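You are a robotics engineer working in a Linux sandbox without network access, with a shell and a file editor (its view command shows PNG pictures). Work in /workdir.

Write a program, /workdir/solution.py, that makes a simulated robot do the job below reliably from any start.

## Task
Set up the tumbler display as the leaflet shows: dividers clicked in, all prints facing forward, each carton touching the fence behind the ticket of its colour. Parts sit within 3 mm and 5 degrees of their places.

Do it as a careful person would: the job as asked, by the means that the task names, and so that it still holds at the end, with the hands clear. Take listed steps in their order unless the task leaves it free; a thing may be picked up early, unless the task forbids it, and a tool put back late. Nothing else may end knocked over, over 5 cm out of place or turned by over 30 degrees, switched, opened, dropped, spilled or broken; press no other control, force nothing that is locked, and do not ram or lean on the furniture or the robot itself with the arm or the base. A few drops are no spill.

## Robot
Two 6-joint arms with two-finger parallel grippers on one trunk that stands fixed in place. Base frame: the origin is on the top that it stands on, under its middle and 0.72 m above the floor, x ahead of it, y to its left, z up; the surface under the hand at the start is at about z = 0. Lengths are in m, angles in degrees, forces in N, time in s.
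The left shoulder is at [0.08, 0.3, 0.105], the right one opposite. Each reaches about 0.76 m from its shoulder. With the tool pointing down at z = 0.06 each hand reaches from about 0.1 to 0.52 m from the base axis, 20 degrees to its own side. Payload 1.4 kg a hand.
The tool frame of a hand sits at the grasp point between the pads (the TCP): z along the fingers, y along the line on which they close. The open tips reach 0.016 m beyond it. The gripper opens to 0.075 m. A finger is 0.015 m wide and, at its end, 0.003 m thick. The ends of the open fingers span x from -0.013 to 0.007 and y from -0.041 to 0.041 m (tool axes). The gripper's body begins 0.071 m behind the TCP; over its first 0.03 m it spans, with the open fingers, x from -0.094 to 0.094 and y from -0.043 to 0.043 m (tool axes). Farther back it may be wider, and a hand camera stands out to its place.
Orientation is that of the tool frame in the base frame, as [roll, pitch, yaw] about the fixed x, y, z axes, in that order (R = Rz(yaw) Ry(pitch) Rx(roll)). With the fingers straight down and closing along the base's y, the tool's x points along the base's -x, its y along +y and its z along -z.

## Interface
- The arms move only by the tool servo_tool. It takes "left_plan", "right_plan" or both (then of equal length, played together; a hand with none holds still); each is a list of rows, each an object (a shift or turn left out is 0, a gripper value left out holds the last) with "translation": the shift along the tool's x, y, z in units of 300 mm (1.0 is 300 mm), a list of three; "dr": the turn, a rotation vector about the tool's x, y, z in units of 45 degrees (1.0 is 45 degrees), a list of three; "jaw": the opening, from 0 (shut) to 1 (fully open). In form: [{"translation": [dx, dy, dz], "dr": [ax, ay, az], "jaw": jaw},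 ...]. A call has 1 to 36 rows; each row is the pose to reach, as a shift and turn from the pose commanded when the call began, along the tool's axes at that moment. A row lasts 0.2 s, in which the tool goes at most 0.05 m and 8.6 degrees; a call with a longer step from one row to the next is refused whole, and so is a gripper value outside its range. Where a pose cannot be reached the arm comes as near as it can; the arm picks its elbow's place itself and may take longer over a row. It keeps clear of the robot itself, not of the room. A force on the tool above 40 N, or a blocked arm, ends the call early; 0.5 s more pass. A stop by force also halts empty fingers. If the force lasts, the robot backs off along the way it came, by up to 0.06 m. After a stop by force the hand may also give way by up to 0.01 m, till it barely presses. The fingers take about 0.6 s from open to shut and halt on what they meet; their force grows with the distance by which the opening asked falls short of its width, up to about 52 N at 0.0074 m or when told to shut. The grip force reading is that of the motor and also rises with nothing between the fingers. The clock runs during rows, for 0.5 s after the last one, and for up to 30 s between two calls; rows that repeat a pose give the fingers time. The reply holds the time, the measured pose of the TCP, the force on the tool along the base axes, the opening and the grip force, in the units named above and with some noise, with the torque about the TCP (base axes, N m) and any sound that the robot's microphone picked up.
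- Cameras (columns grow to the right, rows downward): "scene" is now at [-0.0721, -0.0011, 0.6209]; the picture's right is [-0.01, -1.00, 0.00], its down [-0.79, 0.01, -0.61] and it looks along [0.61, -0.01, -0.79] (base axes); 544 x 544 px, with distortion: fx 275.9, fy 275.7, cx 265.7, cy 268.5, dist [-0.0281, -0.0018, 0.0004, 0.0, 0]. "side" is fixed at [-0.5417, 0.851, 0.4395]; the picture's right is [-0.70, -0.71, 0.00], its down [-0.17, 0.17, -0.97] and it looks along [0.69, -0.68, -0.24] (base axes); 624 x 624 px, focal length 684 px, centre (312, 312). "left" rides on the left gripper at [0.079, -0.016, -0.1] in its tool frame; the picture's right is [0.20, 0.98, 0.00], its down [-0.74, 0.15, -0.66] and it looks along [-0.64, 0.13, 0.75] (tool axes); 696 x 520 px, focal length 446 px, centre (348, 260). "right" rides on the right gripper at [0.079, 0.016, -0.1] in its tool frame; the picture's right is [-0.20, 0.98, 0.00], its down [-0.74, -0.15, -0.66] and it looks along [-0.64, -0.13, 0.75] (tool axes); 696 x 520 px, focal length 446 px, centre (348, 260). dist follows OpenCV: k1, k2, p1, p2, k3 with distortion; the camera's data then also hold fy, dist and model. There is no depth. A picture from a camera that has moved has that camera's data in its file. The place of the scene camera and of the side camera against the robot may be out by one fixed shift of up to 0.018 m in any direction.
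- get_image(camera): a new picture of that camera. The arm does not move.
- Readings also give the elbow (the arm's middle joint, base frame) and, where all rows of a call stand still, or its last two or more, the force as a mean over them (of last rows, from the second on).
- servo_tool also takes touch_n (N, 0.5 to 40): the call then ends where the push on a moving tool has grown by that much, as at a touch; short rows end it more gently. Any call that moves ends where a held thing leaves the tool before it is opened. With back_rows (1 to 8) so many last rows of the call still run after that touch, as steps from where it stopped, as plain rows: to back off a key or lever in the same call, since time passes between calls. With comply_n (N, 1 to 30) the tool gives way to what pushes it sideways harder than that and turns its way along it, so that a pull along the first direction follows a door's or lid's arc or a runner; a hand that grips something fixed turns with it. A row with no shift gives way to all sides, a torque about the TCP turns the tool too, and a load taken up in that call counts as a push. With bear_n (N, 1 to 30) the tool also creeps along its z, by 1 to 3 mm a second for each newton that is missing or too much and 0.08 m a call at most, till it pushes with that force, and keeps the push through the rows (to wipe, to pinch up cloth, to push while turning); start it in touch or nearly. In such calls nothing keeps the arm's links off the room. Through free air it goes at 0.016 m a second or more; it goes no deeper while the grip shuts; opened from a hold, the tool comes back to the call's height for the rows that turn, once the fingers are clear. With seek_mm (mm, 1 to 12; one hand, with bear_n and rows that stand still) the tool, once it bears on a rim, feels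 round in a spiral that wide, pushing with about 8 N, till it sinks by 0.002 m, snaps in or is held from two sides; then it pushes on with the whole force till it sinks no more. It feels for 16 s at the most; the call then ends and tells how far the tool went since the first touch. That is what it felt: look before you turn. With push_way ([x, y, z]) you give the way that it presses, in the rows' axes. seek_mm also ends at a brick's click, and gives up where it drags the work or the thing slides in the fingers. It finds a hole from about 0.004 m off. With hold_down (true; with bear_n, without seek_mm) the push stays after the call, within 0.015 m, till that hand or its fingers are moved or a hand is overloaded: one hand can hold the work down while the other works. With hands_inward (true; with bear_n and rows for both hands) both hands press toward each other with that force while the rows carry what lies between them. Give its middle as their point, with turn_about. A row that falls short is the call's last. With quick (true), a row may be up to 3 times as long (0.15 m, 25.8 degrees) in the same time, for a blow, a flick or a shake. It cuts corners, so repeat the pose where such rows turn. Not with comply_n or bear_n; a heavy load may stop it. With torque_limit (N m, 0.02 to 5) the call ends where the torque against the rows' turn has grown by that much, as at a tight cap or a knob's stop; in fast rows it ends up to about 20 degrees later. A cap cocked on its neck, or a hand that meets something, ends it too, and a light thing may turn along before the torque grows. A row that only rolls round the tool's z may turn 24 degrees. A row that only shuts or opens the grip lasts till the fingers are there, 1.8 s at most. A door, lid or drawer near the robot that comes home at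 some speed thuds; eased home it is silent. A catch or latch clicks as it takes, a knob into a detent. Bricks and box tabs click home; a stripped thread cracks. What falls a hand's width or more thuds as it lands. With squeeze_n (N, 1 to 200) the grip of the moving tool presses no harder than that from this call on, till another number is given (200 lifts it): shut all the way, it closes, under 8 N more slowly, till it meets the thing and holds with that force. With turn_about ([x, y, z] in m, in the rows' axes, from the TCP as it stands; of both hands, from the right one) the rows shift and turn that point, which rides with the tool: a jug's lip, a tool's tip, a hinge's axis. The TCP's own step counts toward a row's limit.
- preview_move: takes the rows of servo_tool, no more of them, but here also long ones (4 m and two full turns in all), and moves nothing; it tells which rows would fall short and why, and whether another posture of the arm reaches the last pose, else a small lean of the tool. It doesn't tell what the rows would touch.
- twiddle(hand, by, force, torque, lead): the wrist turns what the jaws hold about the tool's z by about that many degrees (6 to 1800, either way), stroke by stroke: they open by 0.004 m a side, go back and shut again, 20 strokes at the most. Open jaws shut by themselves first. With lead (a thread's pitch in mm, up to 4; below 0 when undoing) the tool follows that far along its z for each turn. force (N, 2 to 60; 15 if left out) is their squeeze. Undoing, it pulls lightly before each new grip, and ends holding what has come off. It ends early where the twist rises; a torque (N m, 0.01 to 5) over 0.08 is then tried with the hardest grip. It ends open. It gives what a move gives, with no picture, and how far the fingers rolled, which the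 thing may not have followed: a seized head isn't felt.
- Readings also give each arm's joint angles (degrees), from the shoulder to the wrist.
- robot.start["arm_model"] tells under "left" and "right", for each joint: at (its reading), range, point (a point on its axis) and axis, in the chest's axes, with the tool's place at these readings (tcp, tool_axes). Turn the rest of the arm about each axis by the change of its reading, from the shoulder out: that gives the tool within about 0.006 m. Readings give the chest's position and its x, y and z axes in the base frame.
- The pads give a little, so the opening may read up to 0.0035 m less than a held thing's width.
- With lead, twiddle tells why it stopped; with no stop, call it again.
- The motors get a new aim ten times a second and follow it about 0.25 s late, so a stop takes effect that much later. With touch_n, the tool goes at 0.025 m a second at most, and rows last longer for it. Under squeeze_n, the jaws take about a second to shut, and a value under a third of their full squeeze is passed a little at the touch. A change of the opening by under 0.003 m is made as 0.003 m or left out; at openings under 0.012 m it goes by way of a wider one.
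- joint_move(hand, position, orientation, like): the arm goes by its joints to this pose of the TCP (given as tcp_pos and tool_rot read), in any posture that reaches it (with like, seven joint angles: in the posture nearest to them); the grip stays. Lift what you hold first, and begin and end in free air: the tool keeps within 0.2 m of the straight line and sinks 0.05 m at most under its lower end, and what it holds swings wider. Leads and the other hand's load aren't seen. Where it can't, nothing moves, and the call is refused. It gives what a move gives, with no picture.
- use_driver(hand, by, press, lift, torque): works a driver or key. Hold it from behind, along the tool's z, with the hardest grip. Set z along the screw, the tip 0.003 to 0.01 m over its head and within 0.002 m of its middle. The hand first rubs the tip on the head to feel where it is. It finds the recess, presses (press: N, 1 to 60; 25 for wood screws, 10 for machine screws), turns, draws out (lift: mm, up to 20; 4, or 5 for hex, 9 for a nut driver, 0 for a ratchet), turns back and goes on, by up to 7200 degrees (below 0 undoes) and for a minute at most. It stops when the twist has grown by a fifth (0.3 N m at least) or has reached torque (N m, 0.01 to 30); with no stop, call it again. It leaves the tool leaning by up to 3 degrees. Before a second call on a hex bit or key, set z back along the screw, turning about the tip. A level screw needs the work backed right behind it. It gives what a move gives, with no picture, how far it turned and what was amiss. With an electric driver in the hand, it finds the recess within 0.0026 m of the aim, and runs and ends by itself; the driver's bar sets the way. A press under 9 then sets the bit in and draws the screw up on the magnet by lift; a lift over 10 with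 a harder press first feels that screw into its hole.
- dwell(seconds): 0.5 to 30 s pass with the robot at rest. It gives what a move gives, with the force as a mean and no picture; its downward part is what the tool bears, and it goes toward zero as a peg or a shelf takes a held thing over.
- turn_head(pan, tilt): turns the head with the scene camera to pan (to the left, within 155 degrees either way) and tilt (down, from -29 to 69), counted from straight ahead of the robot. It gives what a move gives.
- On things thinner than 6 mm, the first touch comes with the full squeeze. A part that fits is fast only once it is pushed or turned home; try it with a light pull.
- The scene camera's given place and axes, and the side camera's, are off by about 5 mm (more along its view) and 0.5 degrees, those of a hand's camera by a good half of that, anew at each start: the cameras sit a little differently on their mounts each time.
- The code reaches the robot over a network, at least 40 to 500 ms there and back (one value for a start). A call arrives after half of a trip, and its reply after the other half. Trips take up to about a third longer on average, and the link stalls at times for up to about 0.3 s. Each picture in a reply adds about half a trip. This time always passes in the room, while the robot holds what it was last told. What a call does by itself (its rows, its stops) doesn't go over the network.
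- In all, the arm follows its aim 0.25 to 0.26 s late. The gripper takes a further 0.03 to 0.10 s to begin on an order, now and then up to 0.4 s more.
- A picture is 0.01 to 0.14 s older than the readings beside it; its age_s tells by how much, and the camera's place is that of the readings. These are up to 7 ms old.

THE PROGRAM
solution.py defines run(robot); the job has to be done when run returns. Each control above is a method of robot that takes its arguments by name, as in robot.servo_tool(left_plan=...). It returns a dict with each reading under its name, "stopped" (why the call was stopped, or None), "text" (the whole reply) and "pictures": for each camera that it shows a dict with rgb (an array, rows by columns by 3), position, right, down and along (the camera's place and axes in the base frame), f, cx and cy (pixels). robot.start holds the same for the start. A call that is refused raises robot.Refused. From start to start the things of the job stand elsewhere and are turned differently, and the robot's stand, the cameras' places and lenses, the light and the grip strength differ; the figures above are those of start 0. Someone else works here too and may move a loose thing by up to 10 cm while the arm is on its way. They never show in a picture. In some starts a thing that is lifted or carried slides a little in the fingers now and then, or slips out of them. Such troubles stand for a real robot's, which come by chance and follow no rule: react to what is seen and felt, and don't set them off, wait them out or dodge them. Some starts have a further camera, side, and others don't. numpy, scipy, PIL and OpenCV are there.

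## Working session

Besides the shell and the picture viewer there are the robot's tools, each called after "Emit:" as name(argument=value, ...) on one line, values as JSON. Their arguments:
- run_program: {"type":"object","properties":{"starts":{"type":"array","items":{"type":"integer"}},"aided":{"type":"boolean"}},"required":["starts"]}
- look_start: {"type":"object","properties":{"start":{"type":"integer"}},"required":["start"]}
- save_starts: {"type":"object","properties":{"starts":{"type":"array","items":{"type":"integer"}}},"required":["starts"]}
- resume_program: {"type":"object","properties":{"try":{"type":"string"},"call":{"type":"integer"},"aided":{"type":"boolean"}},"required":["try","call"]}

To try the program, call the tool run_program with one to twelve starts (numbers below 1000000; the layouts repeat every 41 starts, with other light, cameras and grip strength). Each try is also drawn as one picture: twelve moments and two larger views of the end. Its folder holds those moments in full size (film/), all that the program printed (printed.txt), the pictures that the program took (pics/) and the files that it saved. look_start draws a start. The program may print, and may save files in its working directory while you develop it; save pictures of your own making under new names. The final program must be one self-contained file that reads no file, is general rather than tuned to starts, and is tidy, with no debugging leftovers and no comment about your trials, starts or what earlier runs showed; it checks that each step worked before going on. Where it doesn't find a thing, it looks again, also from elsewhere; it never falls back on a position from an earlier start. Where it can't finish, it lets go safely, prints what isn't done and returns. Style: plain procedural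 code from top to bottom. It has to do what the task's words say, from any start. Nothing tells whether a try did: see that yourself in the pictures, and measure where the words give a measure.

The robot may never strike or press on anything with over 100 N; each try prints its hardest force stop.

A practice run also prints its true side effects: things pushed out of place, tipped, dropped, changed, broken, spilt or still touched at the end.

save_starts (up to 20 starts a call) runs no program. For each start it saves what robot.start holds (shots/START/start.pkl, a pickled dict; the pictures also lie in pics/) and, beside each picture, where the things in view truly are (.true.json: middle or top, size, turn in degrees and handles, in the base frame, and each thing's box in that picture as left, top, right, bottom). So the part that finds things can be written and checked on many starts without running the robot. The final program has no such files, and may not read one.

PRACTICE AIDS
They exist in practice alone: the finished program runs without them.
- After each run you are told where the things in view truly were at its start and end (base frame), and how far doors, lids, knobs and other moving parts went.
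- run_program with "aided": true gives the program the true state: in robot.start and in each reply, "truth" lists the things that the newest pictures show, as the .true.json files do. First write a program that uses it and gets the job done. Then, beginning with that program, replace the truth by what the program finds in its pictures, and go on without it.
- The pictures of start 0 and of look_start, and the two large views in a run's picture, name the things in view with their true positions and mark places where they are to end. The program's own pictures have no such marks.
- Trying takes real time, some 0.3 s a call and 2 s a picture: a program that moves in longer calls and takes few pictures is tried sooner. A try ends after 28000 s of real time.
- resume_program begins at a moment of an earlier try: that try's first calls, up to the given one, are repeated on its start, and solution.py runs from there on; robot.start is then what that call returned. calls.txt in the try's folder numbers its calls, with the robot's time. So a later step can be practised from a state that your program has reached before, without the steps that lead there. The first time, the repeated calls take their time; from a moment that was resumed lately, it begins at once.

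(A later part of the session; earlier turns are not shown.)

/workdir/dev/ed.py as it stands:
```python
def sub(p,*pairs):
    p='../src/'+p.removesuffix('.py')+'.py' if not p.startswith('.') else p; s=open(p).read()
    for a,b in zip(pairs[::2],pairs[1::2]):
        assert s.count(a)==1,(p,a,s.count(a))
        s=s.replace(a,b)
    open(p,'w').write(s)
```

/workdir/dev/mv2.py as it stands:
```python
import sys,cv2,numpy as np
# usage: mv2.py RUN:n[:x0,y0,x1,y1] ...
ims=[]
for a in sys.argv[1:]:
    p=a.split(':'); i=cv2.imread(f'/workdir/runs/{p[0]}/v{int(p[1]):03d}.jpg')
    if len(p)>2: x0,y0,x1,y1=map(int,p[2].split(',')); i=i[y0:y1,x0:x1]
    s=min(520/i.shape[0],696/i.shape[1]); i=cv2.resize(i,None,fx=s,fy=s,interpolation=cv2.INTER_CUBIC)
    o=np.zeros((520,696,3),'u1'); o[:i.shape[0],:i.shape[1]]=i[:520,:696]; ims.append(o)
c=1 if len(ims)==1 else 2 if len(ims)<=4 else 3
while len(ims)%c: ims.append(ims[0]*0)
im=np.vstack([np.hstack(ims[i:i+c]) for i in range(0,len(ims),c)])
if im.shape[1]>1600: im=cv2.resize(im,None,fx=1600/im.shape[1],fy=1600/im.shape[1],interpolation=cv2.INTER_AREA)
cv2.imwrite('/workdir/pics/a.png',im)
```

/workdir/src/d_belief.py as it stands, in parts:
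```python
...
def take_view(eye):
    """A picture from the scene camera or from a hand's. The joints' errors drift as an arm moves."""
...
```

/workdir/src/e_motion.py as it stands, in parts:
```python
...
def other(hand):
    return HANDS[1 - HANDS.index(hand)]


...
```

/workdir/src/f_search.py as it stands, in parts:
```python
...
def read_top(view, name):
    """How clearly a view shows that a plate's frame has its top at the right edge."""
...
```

```bash
cd /workdir; sed -n '77,97p;174,194p' runs/052_start285/out.txt | cut -c1-170
```

```text
  pinched 0.0473 [-1.0 0.4 -1.6 | -0.3 0.0 -0.2] [-1.1 -0.4  3.6]
    v12 right ticket 3 ok 0.75/65 z=1.2 [-0.1 -1.2 -0.1 | -0.4 -0.1 -0.1]
    v13 scene ticket 3 ok 0.74/54 z=0.8 [-0.3 -0.0 2.2 | 0.0 0.2 -0.0]
    travel right 1 gap [36 47 125 119 46] [36.3] [25 -15 110 5 -50 0] [0]
    watch left ('ticket 3',) 200 [2.24 2.28 2.43]
    travel left 0 gap [49 61 72 82 73] [49.2] [-51 -35 95 50 -13 8] [0]
    v14 left  ticket 3 ok 0.93/102 z=1.8 [9.1 -4.0 -5.0 | -0.9 0.3 0.7]
  top ticket 3 -0.01645885
    watch left ('ticket 3',) 200 [2.35 2.47 2.52]
    travel left 0 gap [80 63 55 57 53] [52.6] [-89 -43 132 6 -53 48] [0]
    v15 left  ticket 3 ok 0.88/102 z=1.5 [-5.0 -2.3 -2.3 | -1.4 -0.2 0.2]
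  top ticket 3 0.0
    watch left ('ticket 3',) 200 [2.38 2.46 2.60]
    travel left 0 gap [58 50 47 53 65] [47.2] [-60 -34 104 45 -15 6] [0]
    v16 left  ticket 3 ok 0.96/100 z=0.9 [2.1 -0.3 1.6 | -0.1 -0.3 0.2]
  top ticket 3 0.0
    watch left ('ticket 3',) 200 [2.23 2.23 2.27]
    travel left 0 gap [66 50 40 43 61] [39.2] [-14 -3 68 79 32 -10] [0]
    v17 left  ticket 3 ok 0.89/99 z=2.3 [-3.6 4.3 12.2 | 0.8 -0.8 0.7]
  top ticket 3 0.0
    travel left 0 gap [66 108 124 100 52] [51.9] [25 -30 72 48 0 0] [0]
  pinched 0.0374 [-2.2 6.0 -0.6 | -1.5 -0.4 0.2] [0.  0.7 3.5]
    v36 right ticket 3 ok 0.87/68 z=1.6 [-0.8 -1.4 0.0 | 0.0 0.0 -0.2]
    v37 scene ticket 3 ok 0.93/25 z=0.6 [0.7 1.0 1.0 | 0.0 -0.1 0.0]
    travel right 1 gap [36 127 126 74 46] [36.1] [25 -15 110 5 -50 0] [0]
    watch left ('ticket 3',) 200 [2.30 2.34 2.35]
    travel left 0 gap [51 91 115 113 67] [51.3] [-9 -39 135 13 46 -32] [0]
    v38 left  ticket 3 ok 0.79/93 z=2.3 [16.2 2.2 10.5 | -0.1 -0.5 -0.6]
  top ticket 3 -0.04228684
    watch left ('ticket 3',) 200 [2.39 2.41 2.46]
    travel left 0 gap [69 67 71 78 77] [67.2] [-16 -23 89 62 56 49] [0]
    v39 left  ticket 3 ok 0.82/102 z=1.9 [-4.1 -3.9 -9.1 | -0.4 -0.5 0.8]
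  top ticket 3 -0.15503027
    watch left ('ticket 3',) 200 [2.22 2.28 2.29]
    travel left 0 gap [76 79 79 77 75] [73.7] [-1 -6 88 79 59 -12] [0]
    v40 left  ticket 3 ok 0.88/98 z=1.1 [-2.3 -3.2 3.1 | 0.1 -0.2 0.4]
  top ticket 3 -0.15565121
    watch left ('ticket 3',) 200 [1.83 1.87 2.22]
    travel left 0 gap [75 75 72 68 64] [63.7] [-6 14 72 79 69 -11] [0]
    v41 left  ticket 3 ok 0.80/96 z=1.3 [-4.3 1.9 0.3 | -0.1 -0.4 0.6]
  top ticket 3 -0.26235977
    travel left 0 gap [66 90 120 123 52] [51.9] [25 -30 72 48 0 0] [0]
```

```bash
cd /workdir; R=052_start285; python3 dev/mv2.py $R:14 $R:15 $R:17 $R:38 $R:40 $R:41
```

```text
(no output)
```

View /workdir/pics/a.png

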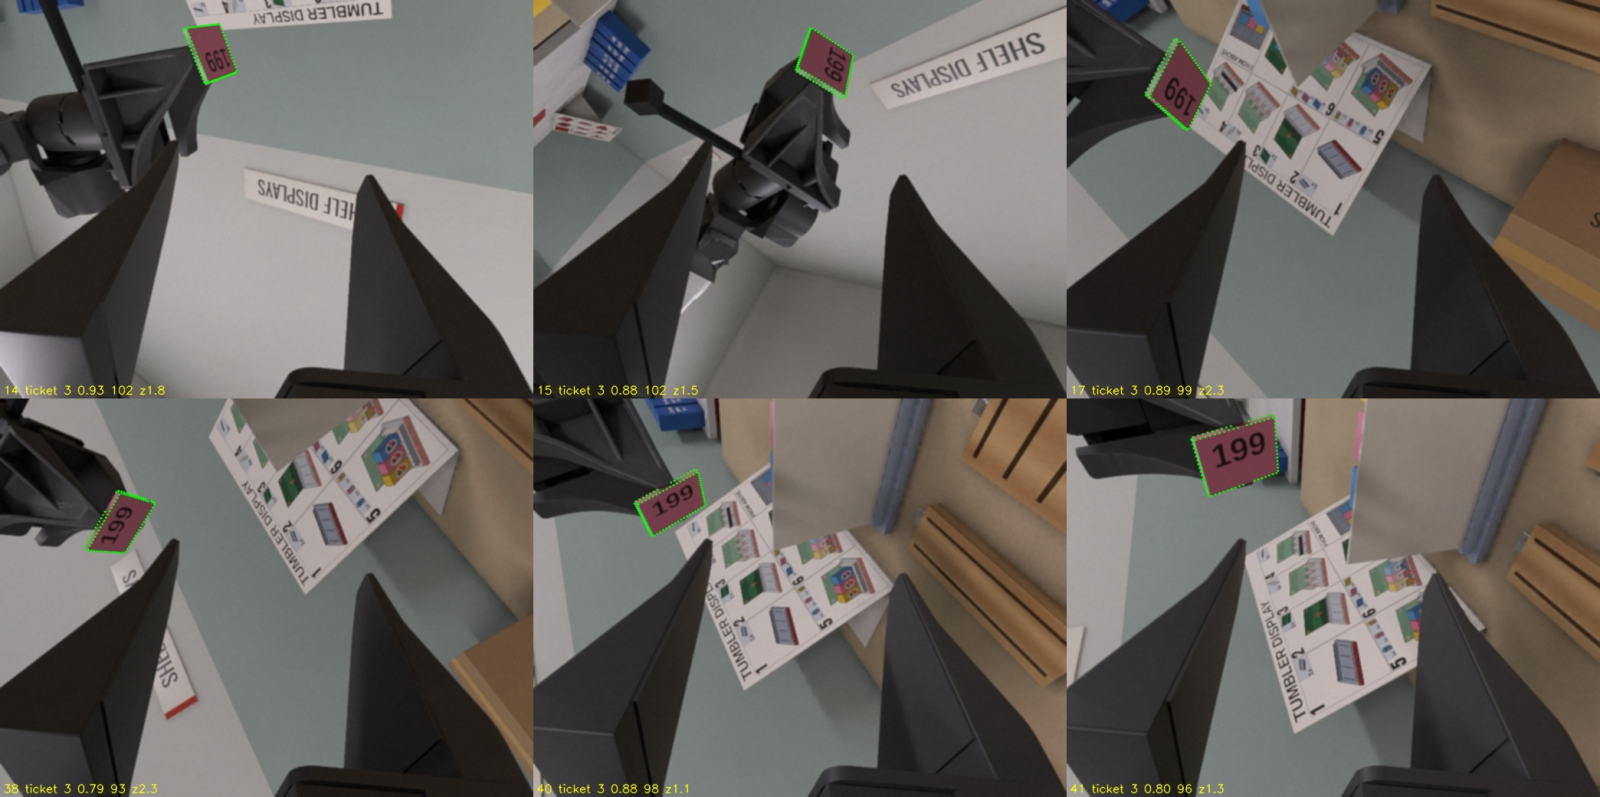

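```bash
cd /workdir; grep -n "'free'\|'bare'" src/*.py | cut -c1-190; sed -n '/^def take_view/,/^def locate/p' src/d_belief.py src/f_looking.py | head -50
```

```text
src/c_vision.py:30:            'free': clear * np.float32(9)}
src/c_vision.py:46:    mask = np.zeros(view['free'].shape, np.uint8)
src/c_vision.py:52:    view['free'][cv2.dilate(mask, np.ones((9, 9))) > 0] = 0
src/c_vision.py:57:    depth = np.full_like(view['free'], 9)
src/c_vision.py:62:    view['free'] = np.minimum(view['free'], depth)
src/c_vision.py:90:    seen = (points[:, 2] > 0.02) & (points[:, 2] < pixel(view['free'], uv))
src/c_vision.py:150:    rows, columns = view['free'].shape
src/c_vision.py:152:    far = np.where(view['free'] > carry(T, points)[:, 2].mean(), view['far'], -1).reshape(-1, columns)
src/d_belief.py:148:    view['camera'], view['bare'] = eye + ' camera', view['free'].copy()
src/f_looking.py:55:    view = {'K': ARMS[hand]['K'], 'free': np.pad(np.full((480, 656), 9.0), 20)}
src/f_search.py:7:          'wood': (18, 38, 0.42, 0.85), 'table': (15, 55, 0.17, 0.5), 'bare': (15, 55, 0.17, 0.85),
src/f_search.py:46:        return [([paints_of(name)[back]], carry(rest, face)), (['bare'], carry(rest, around))]
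src/f_search.py:84:    pixels = np.argwhere(masks[0] & (view['free'] > 1))[:, ::-1]
src/f_search.py:102:            score *= (0.05 + np.where(points[..., 2] < pixel(view['free'], uv), pixel(mask, uv), 0.3).mean(1)) ** 0.7
src/f_search.py:131:            seen = (at[:, 2] < pixel(view['free'], uv)) & ~hidden(points, inv(seen_as)[:3, 3], boxes)
src/f_search.py:157:    return (at[:, 2] > 0.02) & (at[:, 2] < pixel(view['free'], project(view, at))) & ~hidden(points, camera[:3, 3], boxes_of(THINGS))
src/f_search.py:219:    return (odd * (pixel(view['free'], uv[0]) > 1) * (pixel(view['free'], uv[1]) > 1)).mean()
src/l_survey.py:40:    locate({**view, 'free': view['bare']}, hand + ' fingers')
def take_view(eye):
    """A picture from the scene camera or from a hand's. The joints' errors drift as an arm moves."""
    view = make_view(WORLD['robot'].get_image(camera=eye)['pictures'][eye])
    view['camera'], view['bare'] = eye + ' camera', view['free'].copy()
    if eye in HANDS:
        ARMS[eye]['q'] = angles_near(eye, view['T'] @ inv(camera_mount(eye)), ARMS[eye]['q'])
        mask_fingers(view, THINGS[view['camera']]['at'], ARMS[eye]['width'])
    else:
        THINGS['head']['at'] = view['T']
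    for hand, arm in ARMS.items():
        moved = norm(arm['q'] - arm['seen']) / DEG
        J = jacobian(hand, arm['q'])
        spread = np.c_[np.diag(JOINT_DRIFT), np.linalg.solve(J.T @ J + 1e-4 * np.eye(6), J[:3].T) * TOOL_DRIFT * min(1, moved / 30)]
        WORLD['errors'][arm['slot'], arm['slot']] += spread @ spread.T * (0.15 * (moved > 0.2) + min(1, moved / 30))
        arm['seen'] = arm['q']
        if hand != eye:
            centres, radii = arm_balls(hand, true_angles(hand), hand_balls(hand, arm['width']))
            mask_balls(view, carry(inv(pose_of(view['camera'])), centres), radii)
    return view
# ---------------------------------------------------------------- looking at things

# How squarely a camera is to look at a thing's front or back, from and to.
ANYHOW, FACE_ON, EDGE_ON = (0, 1), (0.47, 1), (0, 0.4)


def look(eyes, *names):
    """Looks for these things with these cameras, the best view of each first; gives those that were found."""
    views, found = [take_view(eye) for eye in eyes], set()
    for name in names:
        for view in sorted(views, key=lambda view: blur(view, pose_of(view['camera']), name, boxes_of(THINGS))):
            if locate(view, name):
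                found.add(name)
                if 'votes' in THINGS[name]:
                    read_print(view, name)
    return found


def blur(view, camera, name, boxes, balls=None):
    """About how many mm a thing's pose stays in doubt after a picture from a camera at this pose.
    Across a carton's lane, where it can't be felt, the doubt counts more."""
    here, model = pose_of(name), THINGS[name]['shape']
    T = inv(camera) @ here
    some = {key: model[key][::1 + len(model['points']) // 300] for key in ('points', 'ways')}
    k, uv, normals = in_sight(view, some, T, [(to_box @ here, half) for to_box, half in boxes])
    points = carry(T, some['points'][k])
    if balls is not None:
        centres, rays = carry(inv(camera), balls[0]), points / norm(points, axis=1)[:, None]
        along = np.clip(rays @ centres.T, 0, norm(points, axis=1)[:, None])
        free = (norm(along[..., None] * rays[:, None] - centres, axis=-1) > balls[1] + 0.005).all(1)
        points, normals = points[free], normals[free]
```

```bash
cd /workdir/dev; python3 - <<'E'
from ed import sub
sub('k_fallen', """            vote = read_top(take_view(other(hand)), name)
""", """            view = take_view(other(hand))
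            vote += read_top({**view, 'free': view['bare']}, name)
""")
E
cd ..; cat src/a_geometry.py src/b_shapes.py
```

```text
import re
from contextlib import suppress
from functools import partial

import cv2
import numpy as np
from numpy.linalg import inv, norm
from scipy.ndimage import grey_erosion
from scipy.optimize import linear_sum_assignment
from scipy.spatial.transform import Rotation

MM, DEG = 0.001, np.pi / 180
RANDOM = np.random.default_rng(1)

# ---------------------------------------------------------------- poses


def turn(axis, angle):
    """The pose (or poses) turned about the x, y or z axis."""
    angle = np.asarray(angle, float)
    T = np.zeros(angle.shape + (4, 4))
    i, j = (axis + 1) % 3, (axis + 2) % 3
    T[..., axis, axis] = T[..., 3, 3] = 1
    T[..., i, i] = T[..., j, j] = np.cos(angle)
    T[..., j, i] = np.sin(angle)
    T[..., i, j] = -np.sin(angle)
    return T


def shift(x=0.0, y=0.0, z=0.0):
    p = np.stack(np.broadcast_arrays(x, y, z), -1)
    T = np.zeros(p.shape[:-1] + (4, 4)) + np.eye(4)
    T[..., :3, 3] = p
    return T


def place(x, y, yaw, z=0.0):
    return shift(x, y, z) @ turn(2, yaw)


def pose(R, p):
    T = np.eye(4)
    T[:3, :3], T[:3, 3] = Rotation.from_matrix(R).as_matrix(), p
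    return T


def nudge(v):
    """The pose for a shift v[:3] and a rotation vector v[3:]."""
    T = shift(*v[:3])
    T[:3, :3] = Rotation.from_rotvec(v[3:]).as_matrix()
    return T


def twist(T):
    """The shift and the rotation vector of a pose."""
    return np.r_[T[:3, 3], Rotation.from_matrix(T[:3, :3]).as_rotvec()]


def carry(T, points):
    return points @ np.swapaxes(T[..., :3, :3], -1, -2) + T[..., None, :3, 3]


def yaw_of(T):
    return np.arctan2(T[..., 1, 0], T[..., 0, 0])


def wrap(angle):
    return (angle + np.pi) % (2 * np.pi) - np.pi


# ---------------------------------------------------------------- the arms

HANDS = ('left', 'right')
SIDE = {'left': -1, 'right': 1}
BASE = {'left': np.array([0.06, 0.3, 0.105]), 'right': np.array([0.06, -0.3, 0.105])}
SHOULDER, UPPER, FORE, WRIST, BEND = 0.02, 0.264, 0.25224, 0.0745, 0.24005
TOOL = np.array([0.044, 0.0, 0.1657])
LOW = np.array([-148, -88, 22, -88, -80, -118]) * DEG
HIGH = np.array([148, 118, 175, 88, 80, 118]) * DEG
OPENING = 0.075


def joint_frames(hand, q):
    """The frame after each of the six joints, and then the tool."""
    q = np.moveaxis(np.asarray(q, float), -1, 0)
    frames = [shift(*BASE[hand]) @ turn(2, q[0])]
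    frames.append(frames[-1] @ shift(SHOULDER) @ turn(1, q[1]))
    frames.append(frames[-1] @ shift(z=UPPER) @ turn(1, q[2] - BEND))
    frames.append(frames[-1] @ shift(z=FORE) @ turn(1, q[3] + BEND))
    frames.append(frames[-1] @ shift(z=WRIST) @ turn(0, q[4]))
    frames.append(frames[-1] @ turn(2, q[5]))
    return frames + [frames[-1] @ shift(*TOOL)]


def fk(hand, q):
    return joint_frames(hand, q)[6]


def ik(hand, T):
    """Joint angles for tool poses. A pose out of reach gives an elbow beyond its limit."""
    R = T[..., :3, :3]
    w = T[..., :3, 3] - R @ TOOL - BASE[hand]
    pan = np.arctan2(w[..., 1], w[..., 0])
    M = turn(2, -pan)[..., :3, :3] @ R
    pitch = np.arctan2(M[..., 0, 2], M[..., 2, 2]) % (2 * np.pi)
    r = np.hypot(w[..., 0], w[..., 1]) - SHOULDER - WRIST * np.sin(pitch)
    z = w[..., 2] - WRIST * np.cos(pitch)
    elbow = np.arccos(np.clip((r * r + z * z - UPPER ** 2 - FORE ** 2) / (2 * UPPER * FORE), -1, 1))
    lift = np.arctan2(r, z) - np.arctan2(FORE * np.sin(elbow), UPPER + FORE * np.cos(elbow))
    return np.stack([pan, lift, elbow + BEND, pitch - lift - elbow - BEND,
                     -np.arcsin(np.clip(M[..., 1, 2], -1, 1)), np.arctan2(M[..., 1, 0], M[..., 1, 1])], -1)


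def jacobian(hand, q):
    """Shift and turn of the tool, along the base axes, for a turn of each joint."""
    frames = joint_frames(hand, q)
    axes = np.stack([F[..., :3, k] for F, k in zip(frames, (2, 1, 1, 1, 0, 2))], -2)
    levers = frames[6][..., None, :3, 3] - np.stack([F[..., :3, 3] for F in frames[:6]], -2)
    return np.swapaxes(np.concatenate([np.cross(axes, levers), axes], -1), -1, -2)


def angles_near(hand, T, q):
    """The joint angles for the tool pose T that lie next to q."""
    weight = np.repeat([1, 0.1], 3)
    for _ in range(2):
        now = fk(hand, q)
        miss = np.r_[T[:3, 3] - now[:3, 3], twist(T @ inv(now))[3:]] * weight
        J = jacobian(hand, q) * weight[:, None]
        q = q + np.linalg.solve(J.T @ J + 1e-5 * np.eye(6), J.T @ miss)
    return q


def slack(q):
    """Degrees that are left to the nearest joint limit."""
    return np.minimum(q - LOW, HIGH - q).min(-1) / DEG


def camera_mount(hand):
    s = SIDE[hand]
    R = [[-0.2029 * s, -0.7386, -0.6429], [0.9792, -0.153 * s, -0.1332 * s], [0, -0.6565, 0.7543]]
    return pose(R, (0.0787, 0.01625 * s, -0.1))


# Balls (x, y, z, radius in mm) that cover the links, by the frame that they ride in.
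LINK_BALLS = {1: [(0, 0, 70, 48), (0, 0, 130, 48), (0, 0, 190, 48), (0, 0, 264, 62)],
              2: [(-40, 0, 50, 50), (-32, 0, 105, 40), (-22, 0, 155, 40), (-11, 0, 205, 40), (0, 0, 252, 48)],
              3: [(-50, 0, 74, 38), (-72, 0, 74, 36), (-45, 0, 30, 30)]}
FINGER_BALLS = [(1, 0, 11, 5), (1, 1, 0, 6), (-8, 1, 0, 5), (0, 2, -15, 8), (-16, 2, -15, 8), (-27, 1, -16, 5),
                (-3, 6, -32, 11), (-27, 6, -32, 11), (-40, 2, -31, 6), (-6, 11, -52, 14), (-30, 11, -52, 14), (-48, 11, -55, 14)]
FINGERS = 2 * len(FINGER_BALLS)


def hand_balls(hand, width):
    s = SIDE[hand]
    balls = [(x, k * (y + width / 2 / MM), z, r) for x, y, z, r in FINGER_BALLS for k in (-1, 1)]
    balls += [(x, y, -81, 21) for x in (-11, -44, -77) for y in (-28, 0, 28)]
    balls += [(-85, y, -80, 12) for y in (-35, -12, 12, 35)] + [(-44, 0, z, 32) for z in (-115, -145, -175, -195)]
    balls += [(88, 18 * s, -113, 21), (58, 14 * s, -117, 12), (34, 10 * s, -119, 12), (8, 6 * s, -120, 12)]
    return np.array(balls) * MM


def arm_balls(hand, q, at_tool):
    """Centres and radii of the balls of a whole arm, with the given ones at its tool."""
    frames = joint_frames(hand, q)
    parts = [(frames[k], np.array(b) * MM) for k, b in LINK_BALLS.items()] + [(frames[6], at_tool)]
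    return np.concatenate([carry(T, b[:, :3]) for T, b in parts], -2), np.concatenate([b[:, 3] for _, b in parts])


def box(T, size, at=(0, 0, 0)):
    """A box of a size in mm that stands on the point `at` (mm) of the frame T."""
    half = np.array(size) * MM / 2
    return inv(T @ shift(*np.array(at) * MM) @ shift(z=half[2])), half


def gap(centres, radii, boxes):
    """The least distance between each set of balls and the boxes."""
    points = np.ascontiguousarray(centres.reshape(-1, 3).T, np.float32)
    least = np.ones(points.shape[1], np.float32)
    for to_box, half in boxes:
        to_box = to_box.astype(np.float32)
        d = np.abs(to_box[:3, :3] @ points + to_box[:3, 3:]) - half[:, None].astype(np.float32)
        out = np.maximum(d, 0)
        least = np.minimum(least, np.sqrt((out * out).sum(0)) + np.minimum(d.max(0), 0))
    return (least.reshape(centres.shape[:-1]) - radii).min(-1)

# ---------------------------------------------------------------- shapes of the things
# In mm, in a frame at the middle of a thing's foot: x along it, z up, its front toward -y.

SIZE = {'deck': (250, 172, 18), 'header': (210, 4, 190), 'divider': (108, 4, 56), 'fence': (210, 3, 36),
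        'ticket': (48, 3, 38), 'carton': (56, 56, 125)}
RIDGE = ((224, 12, 38), (0, 72, 0))
# Slots in the deck: middle, length along x and y, and height of the rim.
DECK_SLOTS = ([(0, 72, 211.4, 5.2, 38), (0, -52, 211.6, 4.2, 18)]
              + [(x, 8, 5.2, 81.2, 18) for x in (-99, -33, 33, 99)] + [(x, -75, 49.3, 4.2, 18) for x in (-66, 0, 66)])


def ring(x, y, length, width, z):
    corners = [(x + a * length / 2, y + b * width / 2, z) for a, b in ((-1, -1), (1, -1), (1, 1), (-1, 1))]
    return [(corners[i - 1], corners[i]) for i in range(4)]


def box_edges(size, at=(0, 0, 0)):
    low, high = ring(at[0], at[1], *size[:2], at[2]), ring(at[0], at[1], *size[:2], at[2] + size[2])
    return low + high + [(a[0], b[0]) for a, b in zip(low, high)]


def shape(edges, blocks, step=4, darks=()):
    """Points along the edges with their directions, and the solid blocks.
    A dark edge has a dark hollow to its left, seen from above."""
    points, ways, dark = [], [], []
    for k, (a, b) in enumerate(np.array(list(edges) + list(darks), float)):
        n = max(1, int(norm(b - a) / step))
        points += [a + (b - a) * (i + 0.5) / n for i in range(n)]
        ways += [(b - a) / norm(b - a)] * n
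        dark += [k >= len(edges)] * n
    return {'points': np.array(points) * MM, 'ways': np.array(ways), 'dark': np.array(dark), 'blocks': blocks}


def plate(size, radius=0, tab=None):
    """An upright plate with round upper corners, which may stand on a tab (length, height)."""
    length, thick, height = size
    foot, low = tab or (length, 0)
    half = [(0, 0), (foot / 2, 0), (foot / 2, low), (length / 2, low)]
    half += [(length / 2 - radius * (1 - np.cos(a)), height - radius * (1 - np.sin(a))) for a in np.arange(4) * 30 * DEG]
    half.append((0, height))
    lines = [(a, b) for a, b in zip(half, half[1:]) if a != b]
    edges = [((k * a[0], y, a[1]), (k * b[0], y, b[1])) for a, b in lines for k in (-1, 1) for y in (-thick / 2, thick / 2)]
    corners = {half[1], half[3], half[-2]} - ({half[-2]} if radius else set())
    edges += [((k * x, -thick / 2, z), (k * x, thick / 2, z)) for x, z in corners for k in (-1, 1)]
    blocks = [((min(foot, length - 2 * radius), thick, height), (0, 0, 0)),
              ((length, thick, height - low - radius), (0, 0, low))]
    return shape(edges, blocks[:2 if radius else 1], 2 + length / 100)


def joined(parts):
    """One shape for several, each at its pose."""
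    return {'points': np.vstack([carry(T, part['points']) for part, T in parts]),
            'ways': np.vstack([part['ways'] @ T[:3, :3].T for part, T in parts]),
            'dark': np.concatenate([part['dark'] for part, _ in parts])}


def block(size, at=(0, 0, 0)):
    return shape(box_edges(size, at), [(size, at)], 3)


SHAPES = {
    'deck': shape(box_edges(SIZE['deck']) + box_edges((224, 12, 20), (0, 72, 18)) + [((-125, -64, 18), (125, -64, 18))],
                  [(SIZE['deck'], (0, 0, 0)), RIDGE], 5, sum((ring(*slot) for slot in DECK_SLOTS), [])),
    'header': plate(SIZE['header']),
    'divider': plate(SIZE['divider'], 11.5, (80, 10)),
    'fence': plate(SIZE['fence'], 5),
    'ticket': plate(SIZE['ticket']),
    'carton': block(SIZE['carton']),
    'header rack': block((227, 71, 21), (0, -22.5, 0)),
    'divider rack': block((100, 150, 15.5)),
    'ticket rack': block((192, 26, 15)),
    'leaflet stand': shape([((-210, 0, 0), (210, 0, 0))], []),
    'leaflet': block((420, 3, 306)),
    'spot': shape(ring(0, 0, 200, 200, 20) + ring(0, 0, 70, 70, 20), []),
}

# Room to stay out of: the brackets at the racks' ends, and what may stand behind the header's rack and the leaflet.
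KEEP_OUT = {'header rack': [((271, 24, 11), (0, -22.5, 0)), ((700, 400, 150), (-100, 320, 0))],
            'divider rack': [((24, 194, 11), (0, 0, 0))], 'ticket rack': [((236, 22, 11), (0, 0, 0))],
            'leaflet': [((420, 250, 306), (0, 125, 0))]}
LEAFLET_LEAN = turn(0, -30 * DEG)
# A thing that has fallen on its back, against the point under its middle.
LYING = {kind: shift(0, -height / 2 * MM, thick / 2 * MM) @ turn(0, -90 * DEG) for kind, (_, thick, height) in SIZE.items()}
# The parts that stand in each rack, with the places of their slots.
RACKS = {'header rack': {'header': shift(z=0.005), 'fence': shift(0, -0.046, 0.005)},
         'divider rack': {f'divider {k + 1}': shift(0, 0.04 * k - 0.06, 0.006) for k in range(4)},
         'ticket rack': {f'ticket {k + 1}': shift(0.062 * (k - 1), 0, 0.005) for k in range(3)},
         'leaflet stand': {'leaflet': LEAFLET_LEAN}}
```

```bash
cd /workdir; cat src/c_vision.py src/d_belief.py
```

```text
# ---------------------------------------------------------------- fitting shapes to pictures

WAYS = 8
FINGER_PARTS = [[(5, 0, 16), (6.3, 3, 16), (-7, 0, 16), (-7, 3, 16), (6.3, 7.5, -11), (6.3, 0, -11), (-29, 0, -11)],
                [(6.3, 7.5, -11), (6.3, 0, -11), (-29, 0, -11), (6.5, 29, -62), (6.5, 0, -62), (-70, 0, -62)]]


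def make_view(picture):
    """Prepares a picture: straightened, with the distance to the nearest edge of each direction
    and with the depth up to which each pixel has a free view."""
    rgb = np.ascontiguousarray(picture['rgb'], np.uint8)
    K = np.array([[picture['f'], 0, picture['cx']], [0, picture.get('fy', picture['f']), picture['cy']], [0, 0, 1]])
    clear = np.zeros(rgb.shape[:2], np.uint8)
    clear[4:-4, 4:-4] = 1
    if picture.get('dist') is not None:
        rgb, clear = (cv2.undistort(a, K, np.array(picture['dist'], float)) for a in (rgb, clear))
    smooth = cv2.GaussianBlur(rgb.astype(np.float32), (0, 0), 0.8)
    tone = np.sqrt(smooth + 12) * 0.2
    gx, gy = cv2.Sobel(tone, -1, 1, 0) / 4, cv2.Sobel(tone, -1, 0, 1) / 4
    best = (gx * gx + gy * gy).argmax(2)[..., None]
    gx, gy = (np.take_along_axis(g, best, 2)[..., 0] for g in (gx, gy))
    weak = max(0.03, 3.5 * np.median(np.hypot(gx, gy)))
    edge = cv2.Canny((gx * 4000).astype(np.int16), (gy * 4000).astype(np.int16), weak * 4000, weak * 6500,
                     L2gradient=True) > 0
    way = np.arctan2(gy, gx) * WAYS / np.pi
    far = [cv2.distanceTransform((~(edge & (np.abs((way - k + WAYS / 2) % WAYS - WAYS / 2) < 0.85))).astype(np.uint8),
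                                 cv2.DIST_L2, 3) for k in range(WAYS)]
    T = pose(np.c_[picture['right'], picture['down'], picture['along']], picture['position'])
    return {'rgb': smooth, 'tone': tone, 'far': np.stack(far), 'weak': weak, 'K': K, 'T': T,
            'free': clear * np.float32(9)}


def project(view, points):
    """Pixels of points that are given in the camera's frame."""
    return points[..., :2] / np.maximum(points[..., 2:], 0.005) * np.diag(view['K'])[:2] + view['K'][:2, 2]


def pixel(image, uv):
    """The image's values at these pixels; the border stands for what lies outside."""
    u = np.clip(np.rint(uv[..., 0]), 0, image.shape[1] - 1).astype(int)
    v = np.clip(np.rint(uv[..., 1]), 0, image.shape[0] - 1).astype(int)
    return image[v, u]


def mask_fingers(view, mount, width):
    mask = np.zeros(view['free'].shape, np.uint8)
    for part in FINGER_PARTS:
        for side in (-1, 1):
            corners = (np.array(part) * MM + (0, width / 2, 0)) * (1, side, 1)
            cv2.fillConvexPoly(mask, cv2.convexHull(project(view, carry(inv(mount), corners)).astype(np.int32)), 1)
    mask[455:] = 1
    view['free'][cv2.dilate(mask, np.ones((9, 9))) > 0] = 0


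def mask_balls(view, centres, radii):
    """Marks what lies behind these balls (in the camera's frame) as hidden."""
    depth = np.full_like(view['free'], 9)
    for k in np.argsort(-centres[:, 2]):
        if centres[k, 2] > 0.5 * norm(centres[k]):
            size = view['K'][0, 0] * (radii[k] + 0.004) * norm(centres[k]) / centres[k, 2] ** 2
            cv2.circle(depth, project(view, centres[k]).astype(int).tolist(), int(size) + 1, centres[k, 2], -1)
    view['free'] = np.minimum(view['free'], depth)


def hidden(points, eye, boxes):
    """Which of the points the boxes hide from the eye."""
    out = np.zeros(len(points), bool)
    for to_box, half in boxes:
        p = carry(to_box, points)
        ray = carry(to_box, eye[None]) - p + 1e-12
        a, b = (0.0001 - half - p) / ray, (half - 0.0001 - p) / ray
        enter, leave = np.minimum(a, b).max(1), np.maximum(a, b).min(1)
        out |= (enter < leave) & (leave > 0) & (enter < 1)
    return out


def small_moves(v):
    """Poses for many shifts v[:, :3] and rotation vectors v[:, 3:]."""
    T = shift(*v[:, :3].T)
    T[:, :3, :3] = Rotation.from_rotvec(v[:, 3:]).as_matrix()
    return T


def in_sight(view, model, T, boxes):
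    """The model's points that the camera can see with the thing at T, in its frame: which, where, and normals."""
    points = carry(T, model['points'])
    uv = project(view, points)
    along = project(view, points + model['ways'] @ T[:3, :3].T * MM) - uv
    normals = along[:, ::-1] * (1, -1) / (norm(along, axis=1)[:, None] + 1e-9)
    seen = (points[:, 2] > 0.02) & (points[:, 2] < pixel(view['free'], uv))
    seen &= norm(along, axis=1) * points[:, 2] > 0.135 * MM * view['K'][0, 0]
    seen[seen] = ~hidden(model['points'][seen], inv(T)[:3, 3], boxes)
    return np.flatnonzero(seen), uv[seen], normals[seen]


def edge_offsets(view, uv, normals, dark, reach):
    """How far along its normal each point lies from an edge in the picture, and whether there is one."""
    steps = np.arange(-reach - 1.5, reach + 1.6, 0.5)
    at = (uv[:, None] + steps[:, None] * normals[:, None]).astype(np.float32)
    side = (normals[:, None, ::-1] * (1.2, -1.2)).astype(np.float32)
    line = sum(cv2.remap(view['tone'], at + k * side, None, cv2.INTER_LINEAR, borderMode=cv2.BORDER_REPLICATE)
               for k in (-1, 0, 1)) / 3
    change = line[:, 4:] - line[:, :-4]
    strength = np.where(dark[:, None], -change.mean(2), np.sqrt((change ** 2).mean(2)))
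    steps, mid = steps[3:-3], strength[:, 1:-1]
    peak = (mid >= strength[:, :-2]) & (mid > strength[:, 2:]) & (mid > 0.6 * view['weak'])
    k = (peak * np.sqrt(np.abs(mid)) * np.exp(-(steps / reach) ** 2)).argmax(1)
    rows = np.arange(len(k))
    a, b, c = strength[rows, k], strength[rows, k + 1], strength[rows, k + 2]
    return steps[k] + np.clip(0.25 * (a - c) / (a - 2 * b + c - 1e-9), -0.5, 0.5), peak[rows, k]


def refine(view, model, T, spread, z, boxes):
    """Draws the model onto the edges near it. The pose is T moved by spread @ z, with z of unit variance."""
    info, share, count = np.eye(len(z)), 0.0, 0
    for reach in (5, 3.5, 2.5, 2):
        now = T @ nudge(spread @ z)
        k, uv, normals = in_sight(view, model, now, boxes)
        if len(k) < 8:
            return z, info, 0.0, 0
        offsets, found = edge_offsets(view, uv, normals, model['dark'][k], reach)
        tries = T @ small_moves((z + 0.001 * np.eye(len(z))) @ spread.T)
        J = ((project(view, carry(tries, model['points'][k])) - uv) * normals).sum(2).T / 0.001
        step = np.zeros(len(z))
        for _ in range(4):
            miss = offsets - J @ step
            weight = found / (1 + (miss * 4 / reach) ** 2) / (1 + len(k) / 150)
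            info = np.eye(len(z)) + J.T @ (J * weight[:, None])
            step = np.linalg.solve(info, J.T @ (weight * offsets) - z)
        z = z + step
        share, count = np.mean(found * np.exp(-(offsets - J @ step) ** 2 / 2)), len(k)
    return z, info, share, count


def fit(view, model, T, spread, boxes):
    """Finds a thing near the pose T in the camera's frame; the columns of spread are its likely errors.
    The boxes, in the thing's frame, may hide it. Gives z, its information, the share of the
    edge points that were found and their number."""
    n = spread.shape[1]
    k, uv, normals = in_sight(view, model, T, boxes)
    if len(k) < 8:
        return np.zeros(n), np.eye(n), 0.0, 0
    some = RANDOM.permutation(len(k))[:160]
    points = model['points'][k[some]].astype(np.float32)
    ways = np.rint(np.arctan2(normals[some, 1], normals[some, 0]) * WAYS / np.pi).astype(int) % WAYS
    J = (project(view, carry(T @ small_moves(0.01 * spread.T), points)) - uv[some]).reshape(n, -1) / 0.01
    sizes, axes = np.linalg.eigh(J @ J.T / len(some))
    sizes = np.sqrt(np.maximum(sizes, 1e-9))
    axes, sizes = axes[:, sizes > 0.5], sizes[sizes > 0.5]
    rows, columns = view['free'].shape
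    caution = 0.003 + 0.35 / len(k)
    far = np.where(view['free'] > carry(T, points)[:, 2].mean(), view['far'], -1).reshape(-1, columns)
    Z, blur = np.zeros((1, len(sizes))), max(sizes.max(initial=0), 2.0)
    scatter, many = np.full(len(sizes), 1.3), 3000 if blur > 8 else 600
    while blur > 2:
        blur = max(min(blur * 0.5, 16), 2)
        Z = np.vstack([Z, Z[RANDOM.integers(len(Z), size=many)] + RANDOM.normal(size=(many, len(sizes))) * scatter])
        at = project(view, carry((T @ small_moves(Z @ (spread @ axes).T)).astype(np.float32), points))
        at[..., 1] = np.clip(at[..., 1], 0, rows - 1) + ways * rows
        distance = pixel(far, at)
        score = np.where(distance < 0, 0.3, np.maximum(0, 1 - distance / (2 * blur))).mean(1) - caution * (Z * Z).sum(1)
        order = np.argsort(-score)[:300]
        kept = []
        for i in order:
            if len(kept) < 12 and all(norm((Z[i] - Z[j]) * sizes) > blur for j in kept):
                kept.append(i)
        Z, scatter, many = Z[kept], np.minimum(0.55 * blur / sizes, 0.7), 1200
    fits = [refine(view, model, T, spread, axes @ z, boxes) for z in Z[:4]]
    return max(fits, key=lambda f: f[2] * min(1, f[3] / len(k)) ** 0.5 - caution * f[0] @ f[0])


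def finger_shape(hand, width):
    """The edges of the two fingers that stand out against the room in the hand's camera, in the tool's frame."""
    edges = []
    for side in (-1, 1):
        lines = [((6.1, 3.4, 12.5), (6.3, 7, -8)), ((6.3, 8.9, -14.5), (6.5, 19, -39))]
        if side * SIDE[hand] * 0.01625 < width / 2 - 0.004:
            lines += [((2.8, 0, 16.1), (-4.9, 0, 16)), ((-9.7, 0.1, 12.5), (-38.9, 1.1, -23.2))]
        for k, line in enumerate(lines):
            line = (np.array(line) + (0, width / 2 / MM, 0)) * (1, side, 1)
            edges.append(line[::side if k > 1 else -side])
    return shape([], [], 1.5, edges)

# ---------------------------------------------------------------- what is known of the room
# A Kalman filter holds the errors of the arms' joints and the poses of the cameras and the things.
# Each thing rides on another ('on'): on the table (None), a rack, the deck or a hand.

THINGS = {}
ARMS = {}
WORLD = {'robot': None, 'errors': np.zeros((0, 0)), 'unknown': [], 'stuck': []}
JOINT_ERRORS = np.array([0.8, 0.7, 1.2, 1.6, 1.4, 2.6]) * DEG
JOINT_DRIFT = np.array([0.2, 0.2, 0.25, 0.35, 0.35, 0.35]) * DEG
TOOL_DRIFT = 3.5 * MM
# Usual doubts, in mm along and degrees about the three axes.
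IN_HAND = (1.0, 0.3, 1.0, 0.3, 1.0, 0.3)
SLID = (8, 0.3, 10, 0.5, 7, 0.5)
SWUNG = (12, 0.3, 12, 0.5, 25, 0.5)
ON_TABLE = (2, 2, 0, 0, 0, 1.5)
IN_SLOT = (0.5, 0.5, 0.5, 2.5, 0.5, 0.3)
# Mass (kg) and its middle for the links, by the frame that they ride in; how far each joint bends for a N m.
MASSES = {1: (1.5, (0, 0, 0.13)), 2: (1.0, (-0.02, 0, 0.13)), 3: (0.45, (-0.04, 0, 0.04)), 5: (0.9, (0, 0, 0.05))}
FLEX = np.array([0.05, 0.06, 0.2, 0.3, 0.5, 0.5]) * DEG


def new_slot():
    WORLD['errors'] = np.pad(WORLD['errors'], (0, 6))
    return slice(len(WORLD['errors']) - 6, len(WORLD['errors']))


def doubt(name, sizes):
    """Adds to the uncertainty of a thing: mm along and degrees about its own axes; on the table, the base frame's."""
    thing = THINGS[name]
    A = np.kron(np.eye(2), thing['at'][:3, :3].T) if thing['on'] is None else np.eye(6)
    WORLD['errors'][thing['slot'], thing['slot']] += A @ np.diag((np.array(sizes) * np.repeat([MM, DEG], 3)) ** 2) @ A.T


def set_thing(name, on, at, sizes, **more):
    """Puts a thing at a pose on another, with this uncertainty."""
    if name not in THINGS:
        THINGS[name] = {'slot': new_slot(), 'shape': None, 'kind': None}
    THINGS[name].update(on=on, at=at, **more)
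    WORLD['errors'][THINGS[name]['slot']] = WORLD['errors'][:, THINGS[name]['slot']] = 0
    doubt(name, sizes)


def displace(name, v, sizes):
    """Allows for a thing having been moved by about v, along and about its own axes."""
    THINGS[name]['at'] = THINGS[name]['at'] @ nudge(v)
    doubt(name, sizes)


def sag(hand, q):
    """How far the joints bend, unseen by their motors, under the arm's weight."""
    frames, J = joint_frames(hand, q), jacobian(hand, q)
    torque = np.zeros(np.shape(q))
    for k, (mass, middle) in MASSES.items():
        lever = carry(frames[k], np.array([middle])) - frames[6][..., None, :3, 3]
        rise = J[..., 2, :] + J[..., 3, :] * lever[..., 1] - J[..., 4, :] * lever[..., 0]
        torque -= 9.81 * mass * rise * (np.arange(6) <= k)
    return FLEX * torque


def true_angles(hand):
    return ARMS[hand]['q'] + ARMS[hand]['bias'] + sag(hand, ARMS[hand]['q'])


def motor_angles(hand, q):
    return q - ARMS[hand]['bias'] - sag(hand, q)


def pose_of(name):
    if name is None:
        return np.eye(4)
    if name in HANDS:
        return fk(name, true_angles(name))
    return pose_of(THINGS[name]['on']) @ THINGS[name]['at']


def outward(T):
    """Turns small shifts and turns in the frame T into those of the outer frame."""
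    R = T[:3, :3]
    return np.block([[R, np.cross(T[:3, 3], R.T).T], [np.zeros((3, 3)), R]])


def errors_of(name):
    """How each error in the filter shifts and turns a thing, in the base frame."""
    if name is None:
        return np.zeros((6, len(WORLD['errors'])))
    if name in HANDS:
        A = errors_of(None)
        A[:, ARMS[name]['slot']] = outward(shift(*pose_of(name)[:3, 3])) @ jacobian(name, true_angles(name))
        return A
    A = errors_of(THINGS[name]['on'])
    A[:, THINGS[name]['slot']] = outward(pose_of(name))
    return A


def boxes_of(names):
    return [box(pose_of(name), *part) for name in names if THINGS[name]['shape']
            for part in THINGS[name]['shape']['blocks']]


def riders_of(name):
    return [part for part, thing in THINGS.items() if thing['on'] == name and thing['kind']]


def slid(name, sizes):
    """Allows for a held part having moved between the pads, by mm and degrees along the tool's axes."""
    A, slot = outward(inv(THINGS[name]['at'])), THINGS[name]['slot']
    WORLD['errors'][slot, slot] += A @ np.diag((np.array(sizes) * np.repeat([MM, DEG], 3)) ** 2) @ A.T


def locate(view, name, widely=True):
    """Looks for a thing in a view, near where it should be, and learns from it. Tells whether it is there.
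    A held part counts as having slid if it fits clearly better that way."""
    camera, here = view['camera'], pose_of(name)
    T = inv(pose_of(camera)) @ here
    A = outward(inv(here)) @ (errors_of(name) - errors_of(camera))
    boxes = [(to_box @ here, half) for to_box, half in boxes_of(THINGS)]
    model = joined([(THINGS[name]['shape'], np.eye(4))]
                   + [(THINGS[part]['shape'], THINGS[part]['at']) for part in riders_of(name) if name != 'deck'])
    fits = []
    for sliding in (False, True):
        P = WORLD['errors'].copy()
        spread = np.linalg.cholesky(A @ P @ A.T + np.diag(np.repeat([0.05 * MM, 0.03 * DEG], 3) ** 2))
        z, info, share, seen = fit(view, model, T, spread, boxes) if widely else refine(view, model, T, spread, np.zeros(6), boxes)
        fits.append((share - (0.003 + 0.35 / (seen + 8)) * z @ z - sliding * (0.04 + 7 / (seen + 1)), P, spread, z, info, share, seen))
        if sliding or THINGS[name]['on'] not in HANDS or not THINGS[name]['kind'] or fits[0][0] > 0.88:
            break
        slid(name, SLID)
    _, P, spread, z, info, share, seen = max(fits, key=lambda f: f[0])
    found = (share - 0.45) * seen ** 0.5 >= 1.6 and seen >= 18 and z @ z < 40
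    WORLD['errors'] = fits[0][1]
    DEV.located(view, name + '~' * (P is not fits[0][1]), model, T, T @ nudge(spread @ z), boxes, share, seen, z, found)  #D
    if found:
        gain = P @ A.T @ inv(spread).T
        for _ in range(2):
            left = twist(inv(T) @ (T @ nudge(spread @ z))) - twist(inv(T) @ inv(pose_of(camera)) @ pose_of(name))
            change = gain @ np.linalg.solve(spread, left)
            for thing in THINGS.values():
                thing['at'] = thing['at'] @ nudge(change[thing['slot']])
            for arm in ARMS.values():
                arm['bias'] = arm['bias'] + change[arm['slot']]
        WORLD['errors'] = P - gain @ (np.eye(6) - inv(info)) @ gain.T
    return found


def take_view(eye):
    """A picture from the scene camera or from a hand's. The joints' errors drift as an arm moves."""
    view = make_view(WORLD['robot'].get_image(camera=eye)['pictures'][eye])
    view['camera'], view['bare'] = eye + ' camera', view['free'].copy()
    if eye in HANDS:
        ARMS[eye]['q'] = angles_near(eye, view['T'] @ inv(camera_mount(eye)), ARMS[eye]['q'])
        mask_fingers(view, THINGS[view['camera']]['at'], ARMS[eye]['width'])
    else:
        THINGS['head']['at'] = view['T']
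    for hand, arm in ARMS.items():
        moved = norm(arm['q'] - arm['seen']) / DEG
        J = jacobian(hand, arm['q'])
        spread = np.c_[np.diag(JOINT_DRIFT), np.linalg.solve(J.T @ J + 1e-4 * np.eye(6), J[:3].T) * TOOL_DRIFT * min(1, moved / 30)]
        WORLD['errors'][arm['slot'], arm['slot']] += spread @ spread.T * (0.15 * (moved > 0.2) + min(1, moved / 30))
        arm['seen'] = arm['q']
        if hand != eye:
            centres, radii = arm_balls(hand, true_angles(hand), hand_balls(hand, arm['width']))
            mask_balls(view, carry(inv(pose_of(view['camera'])), centres), radii)
    return view
```

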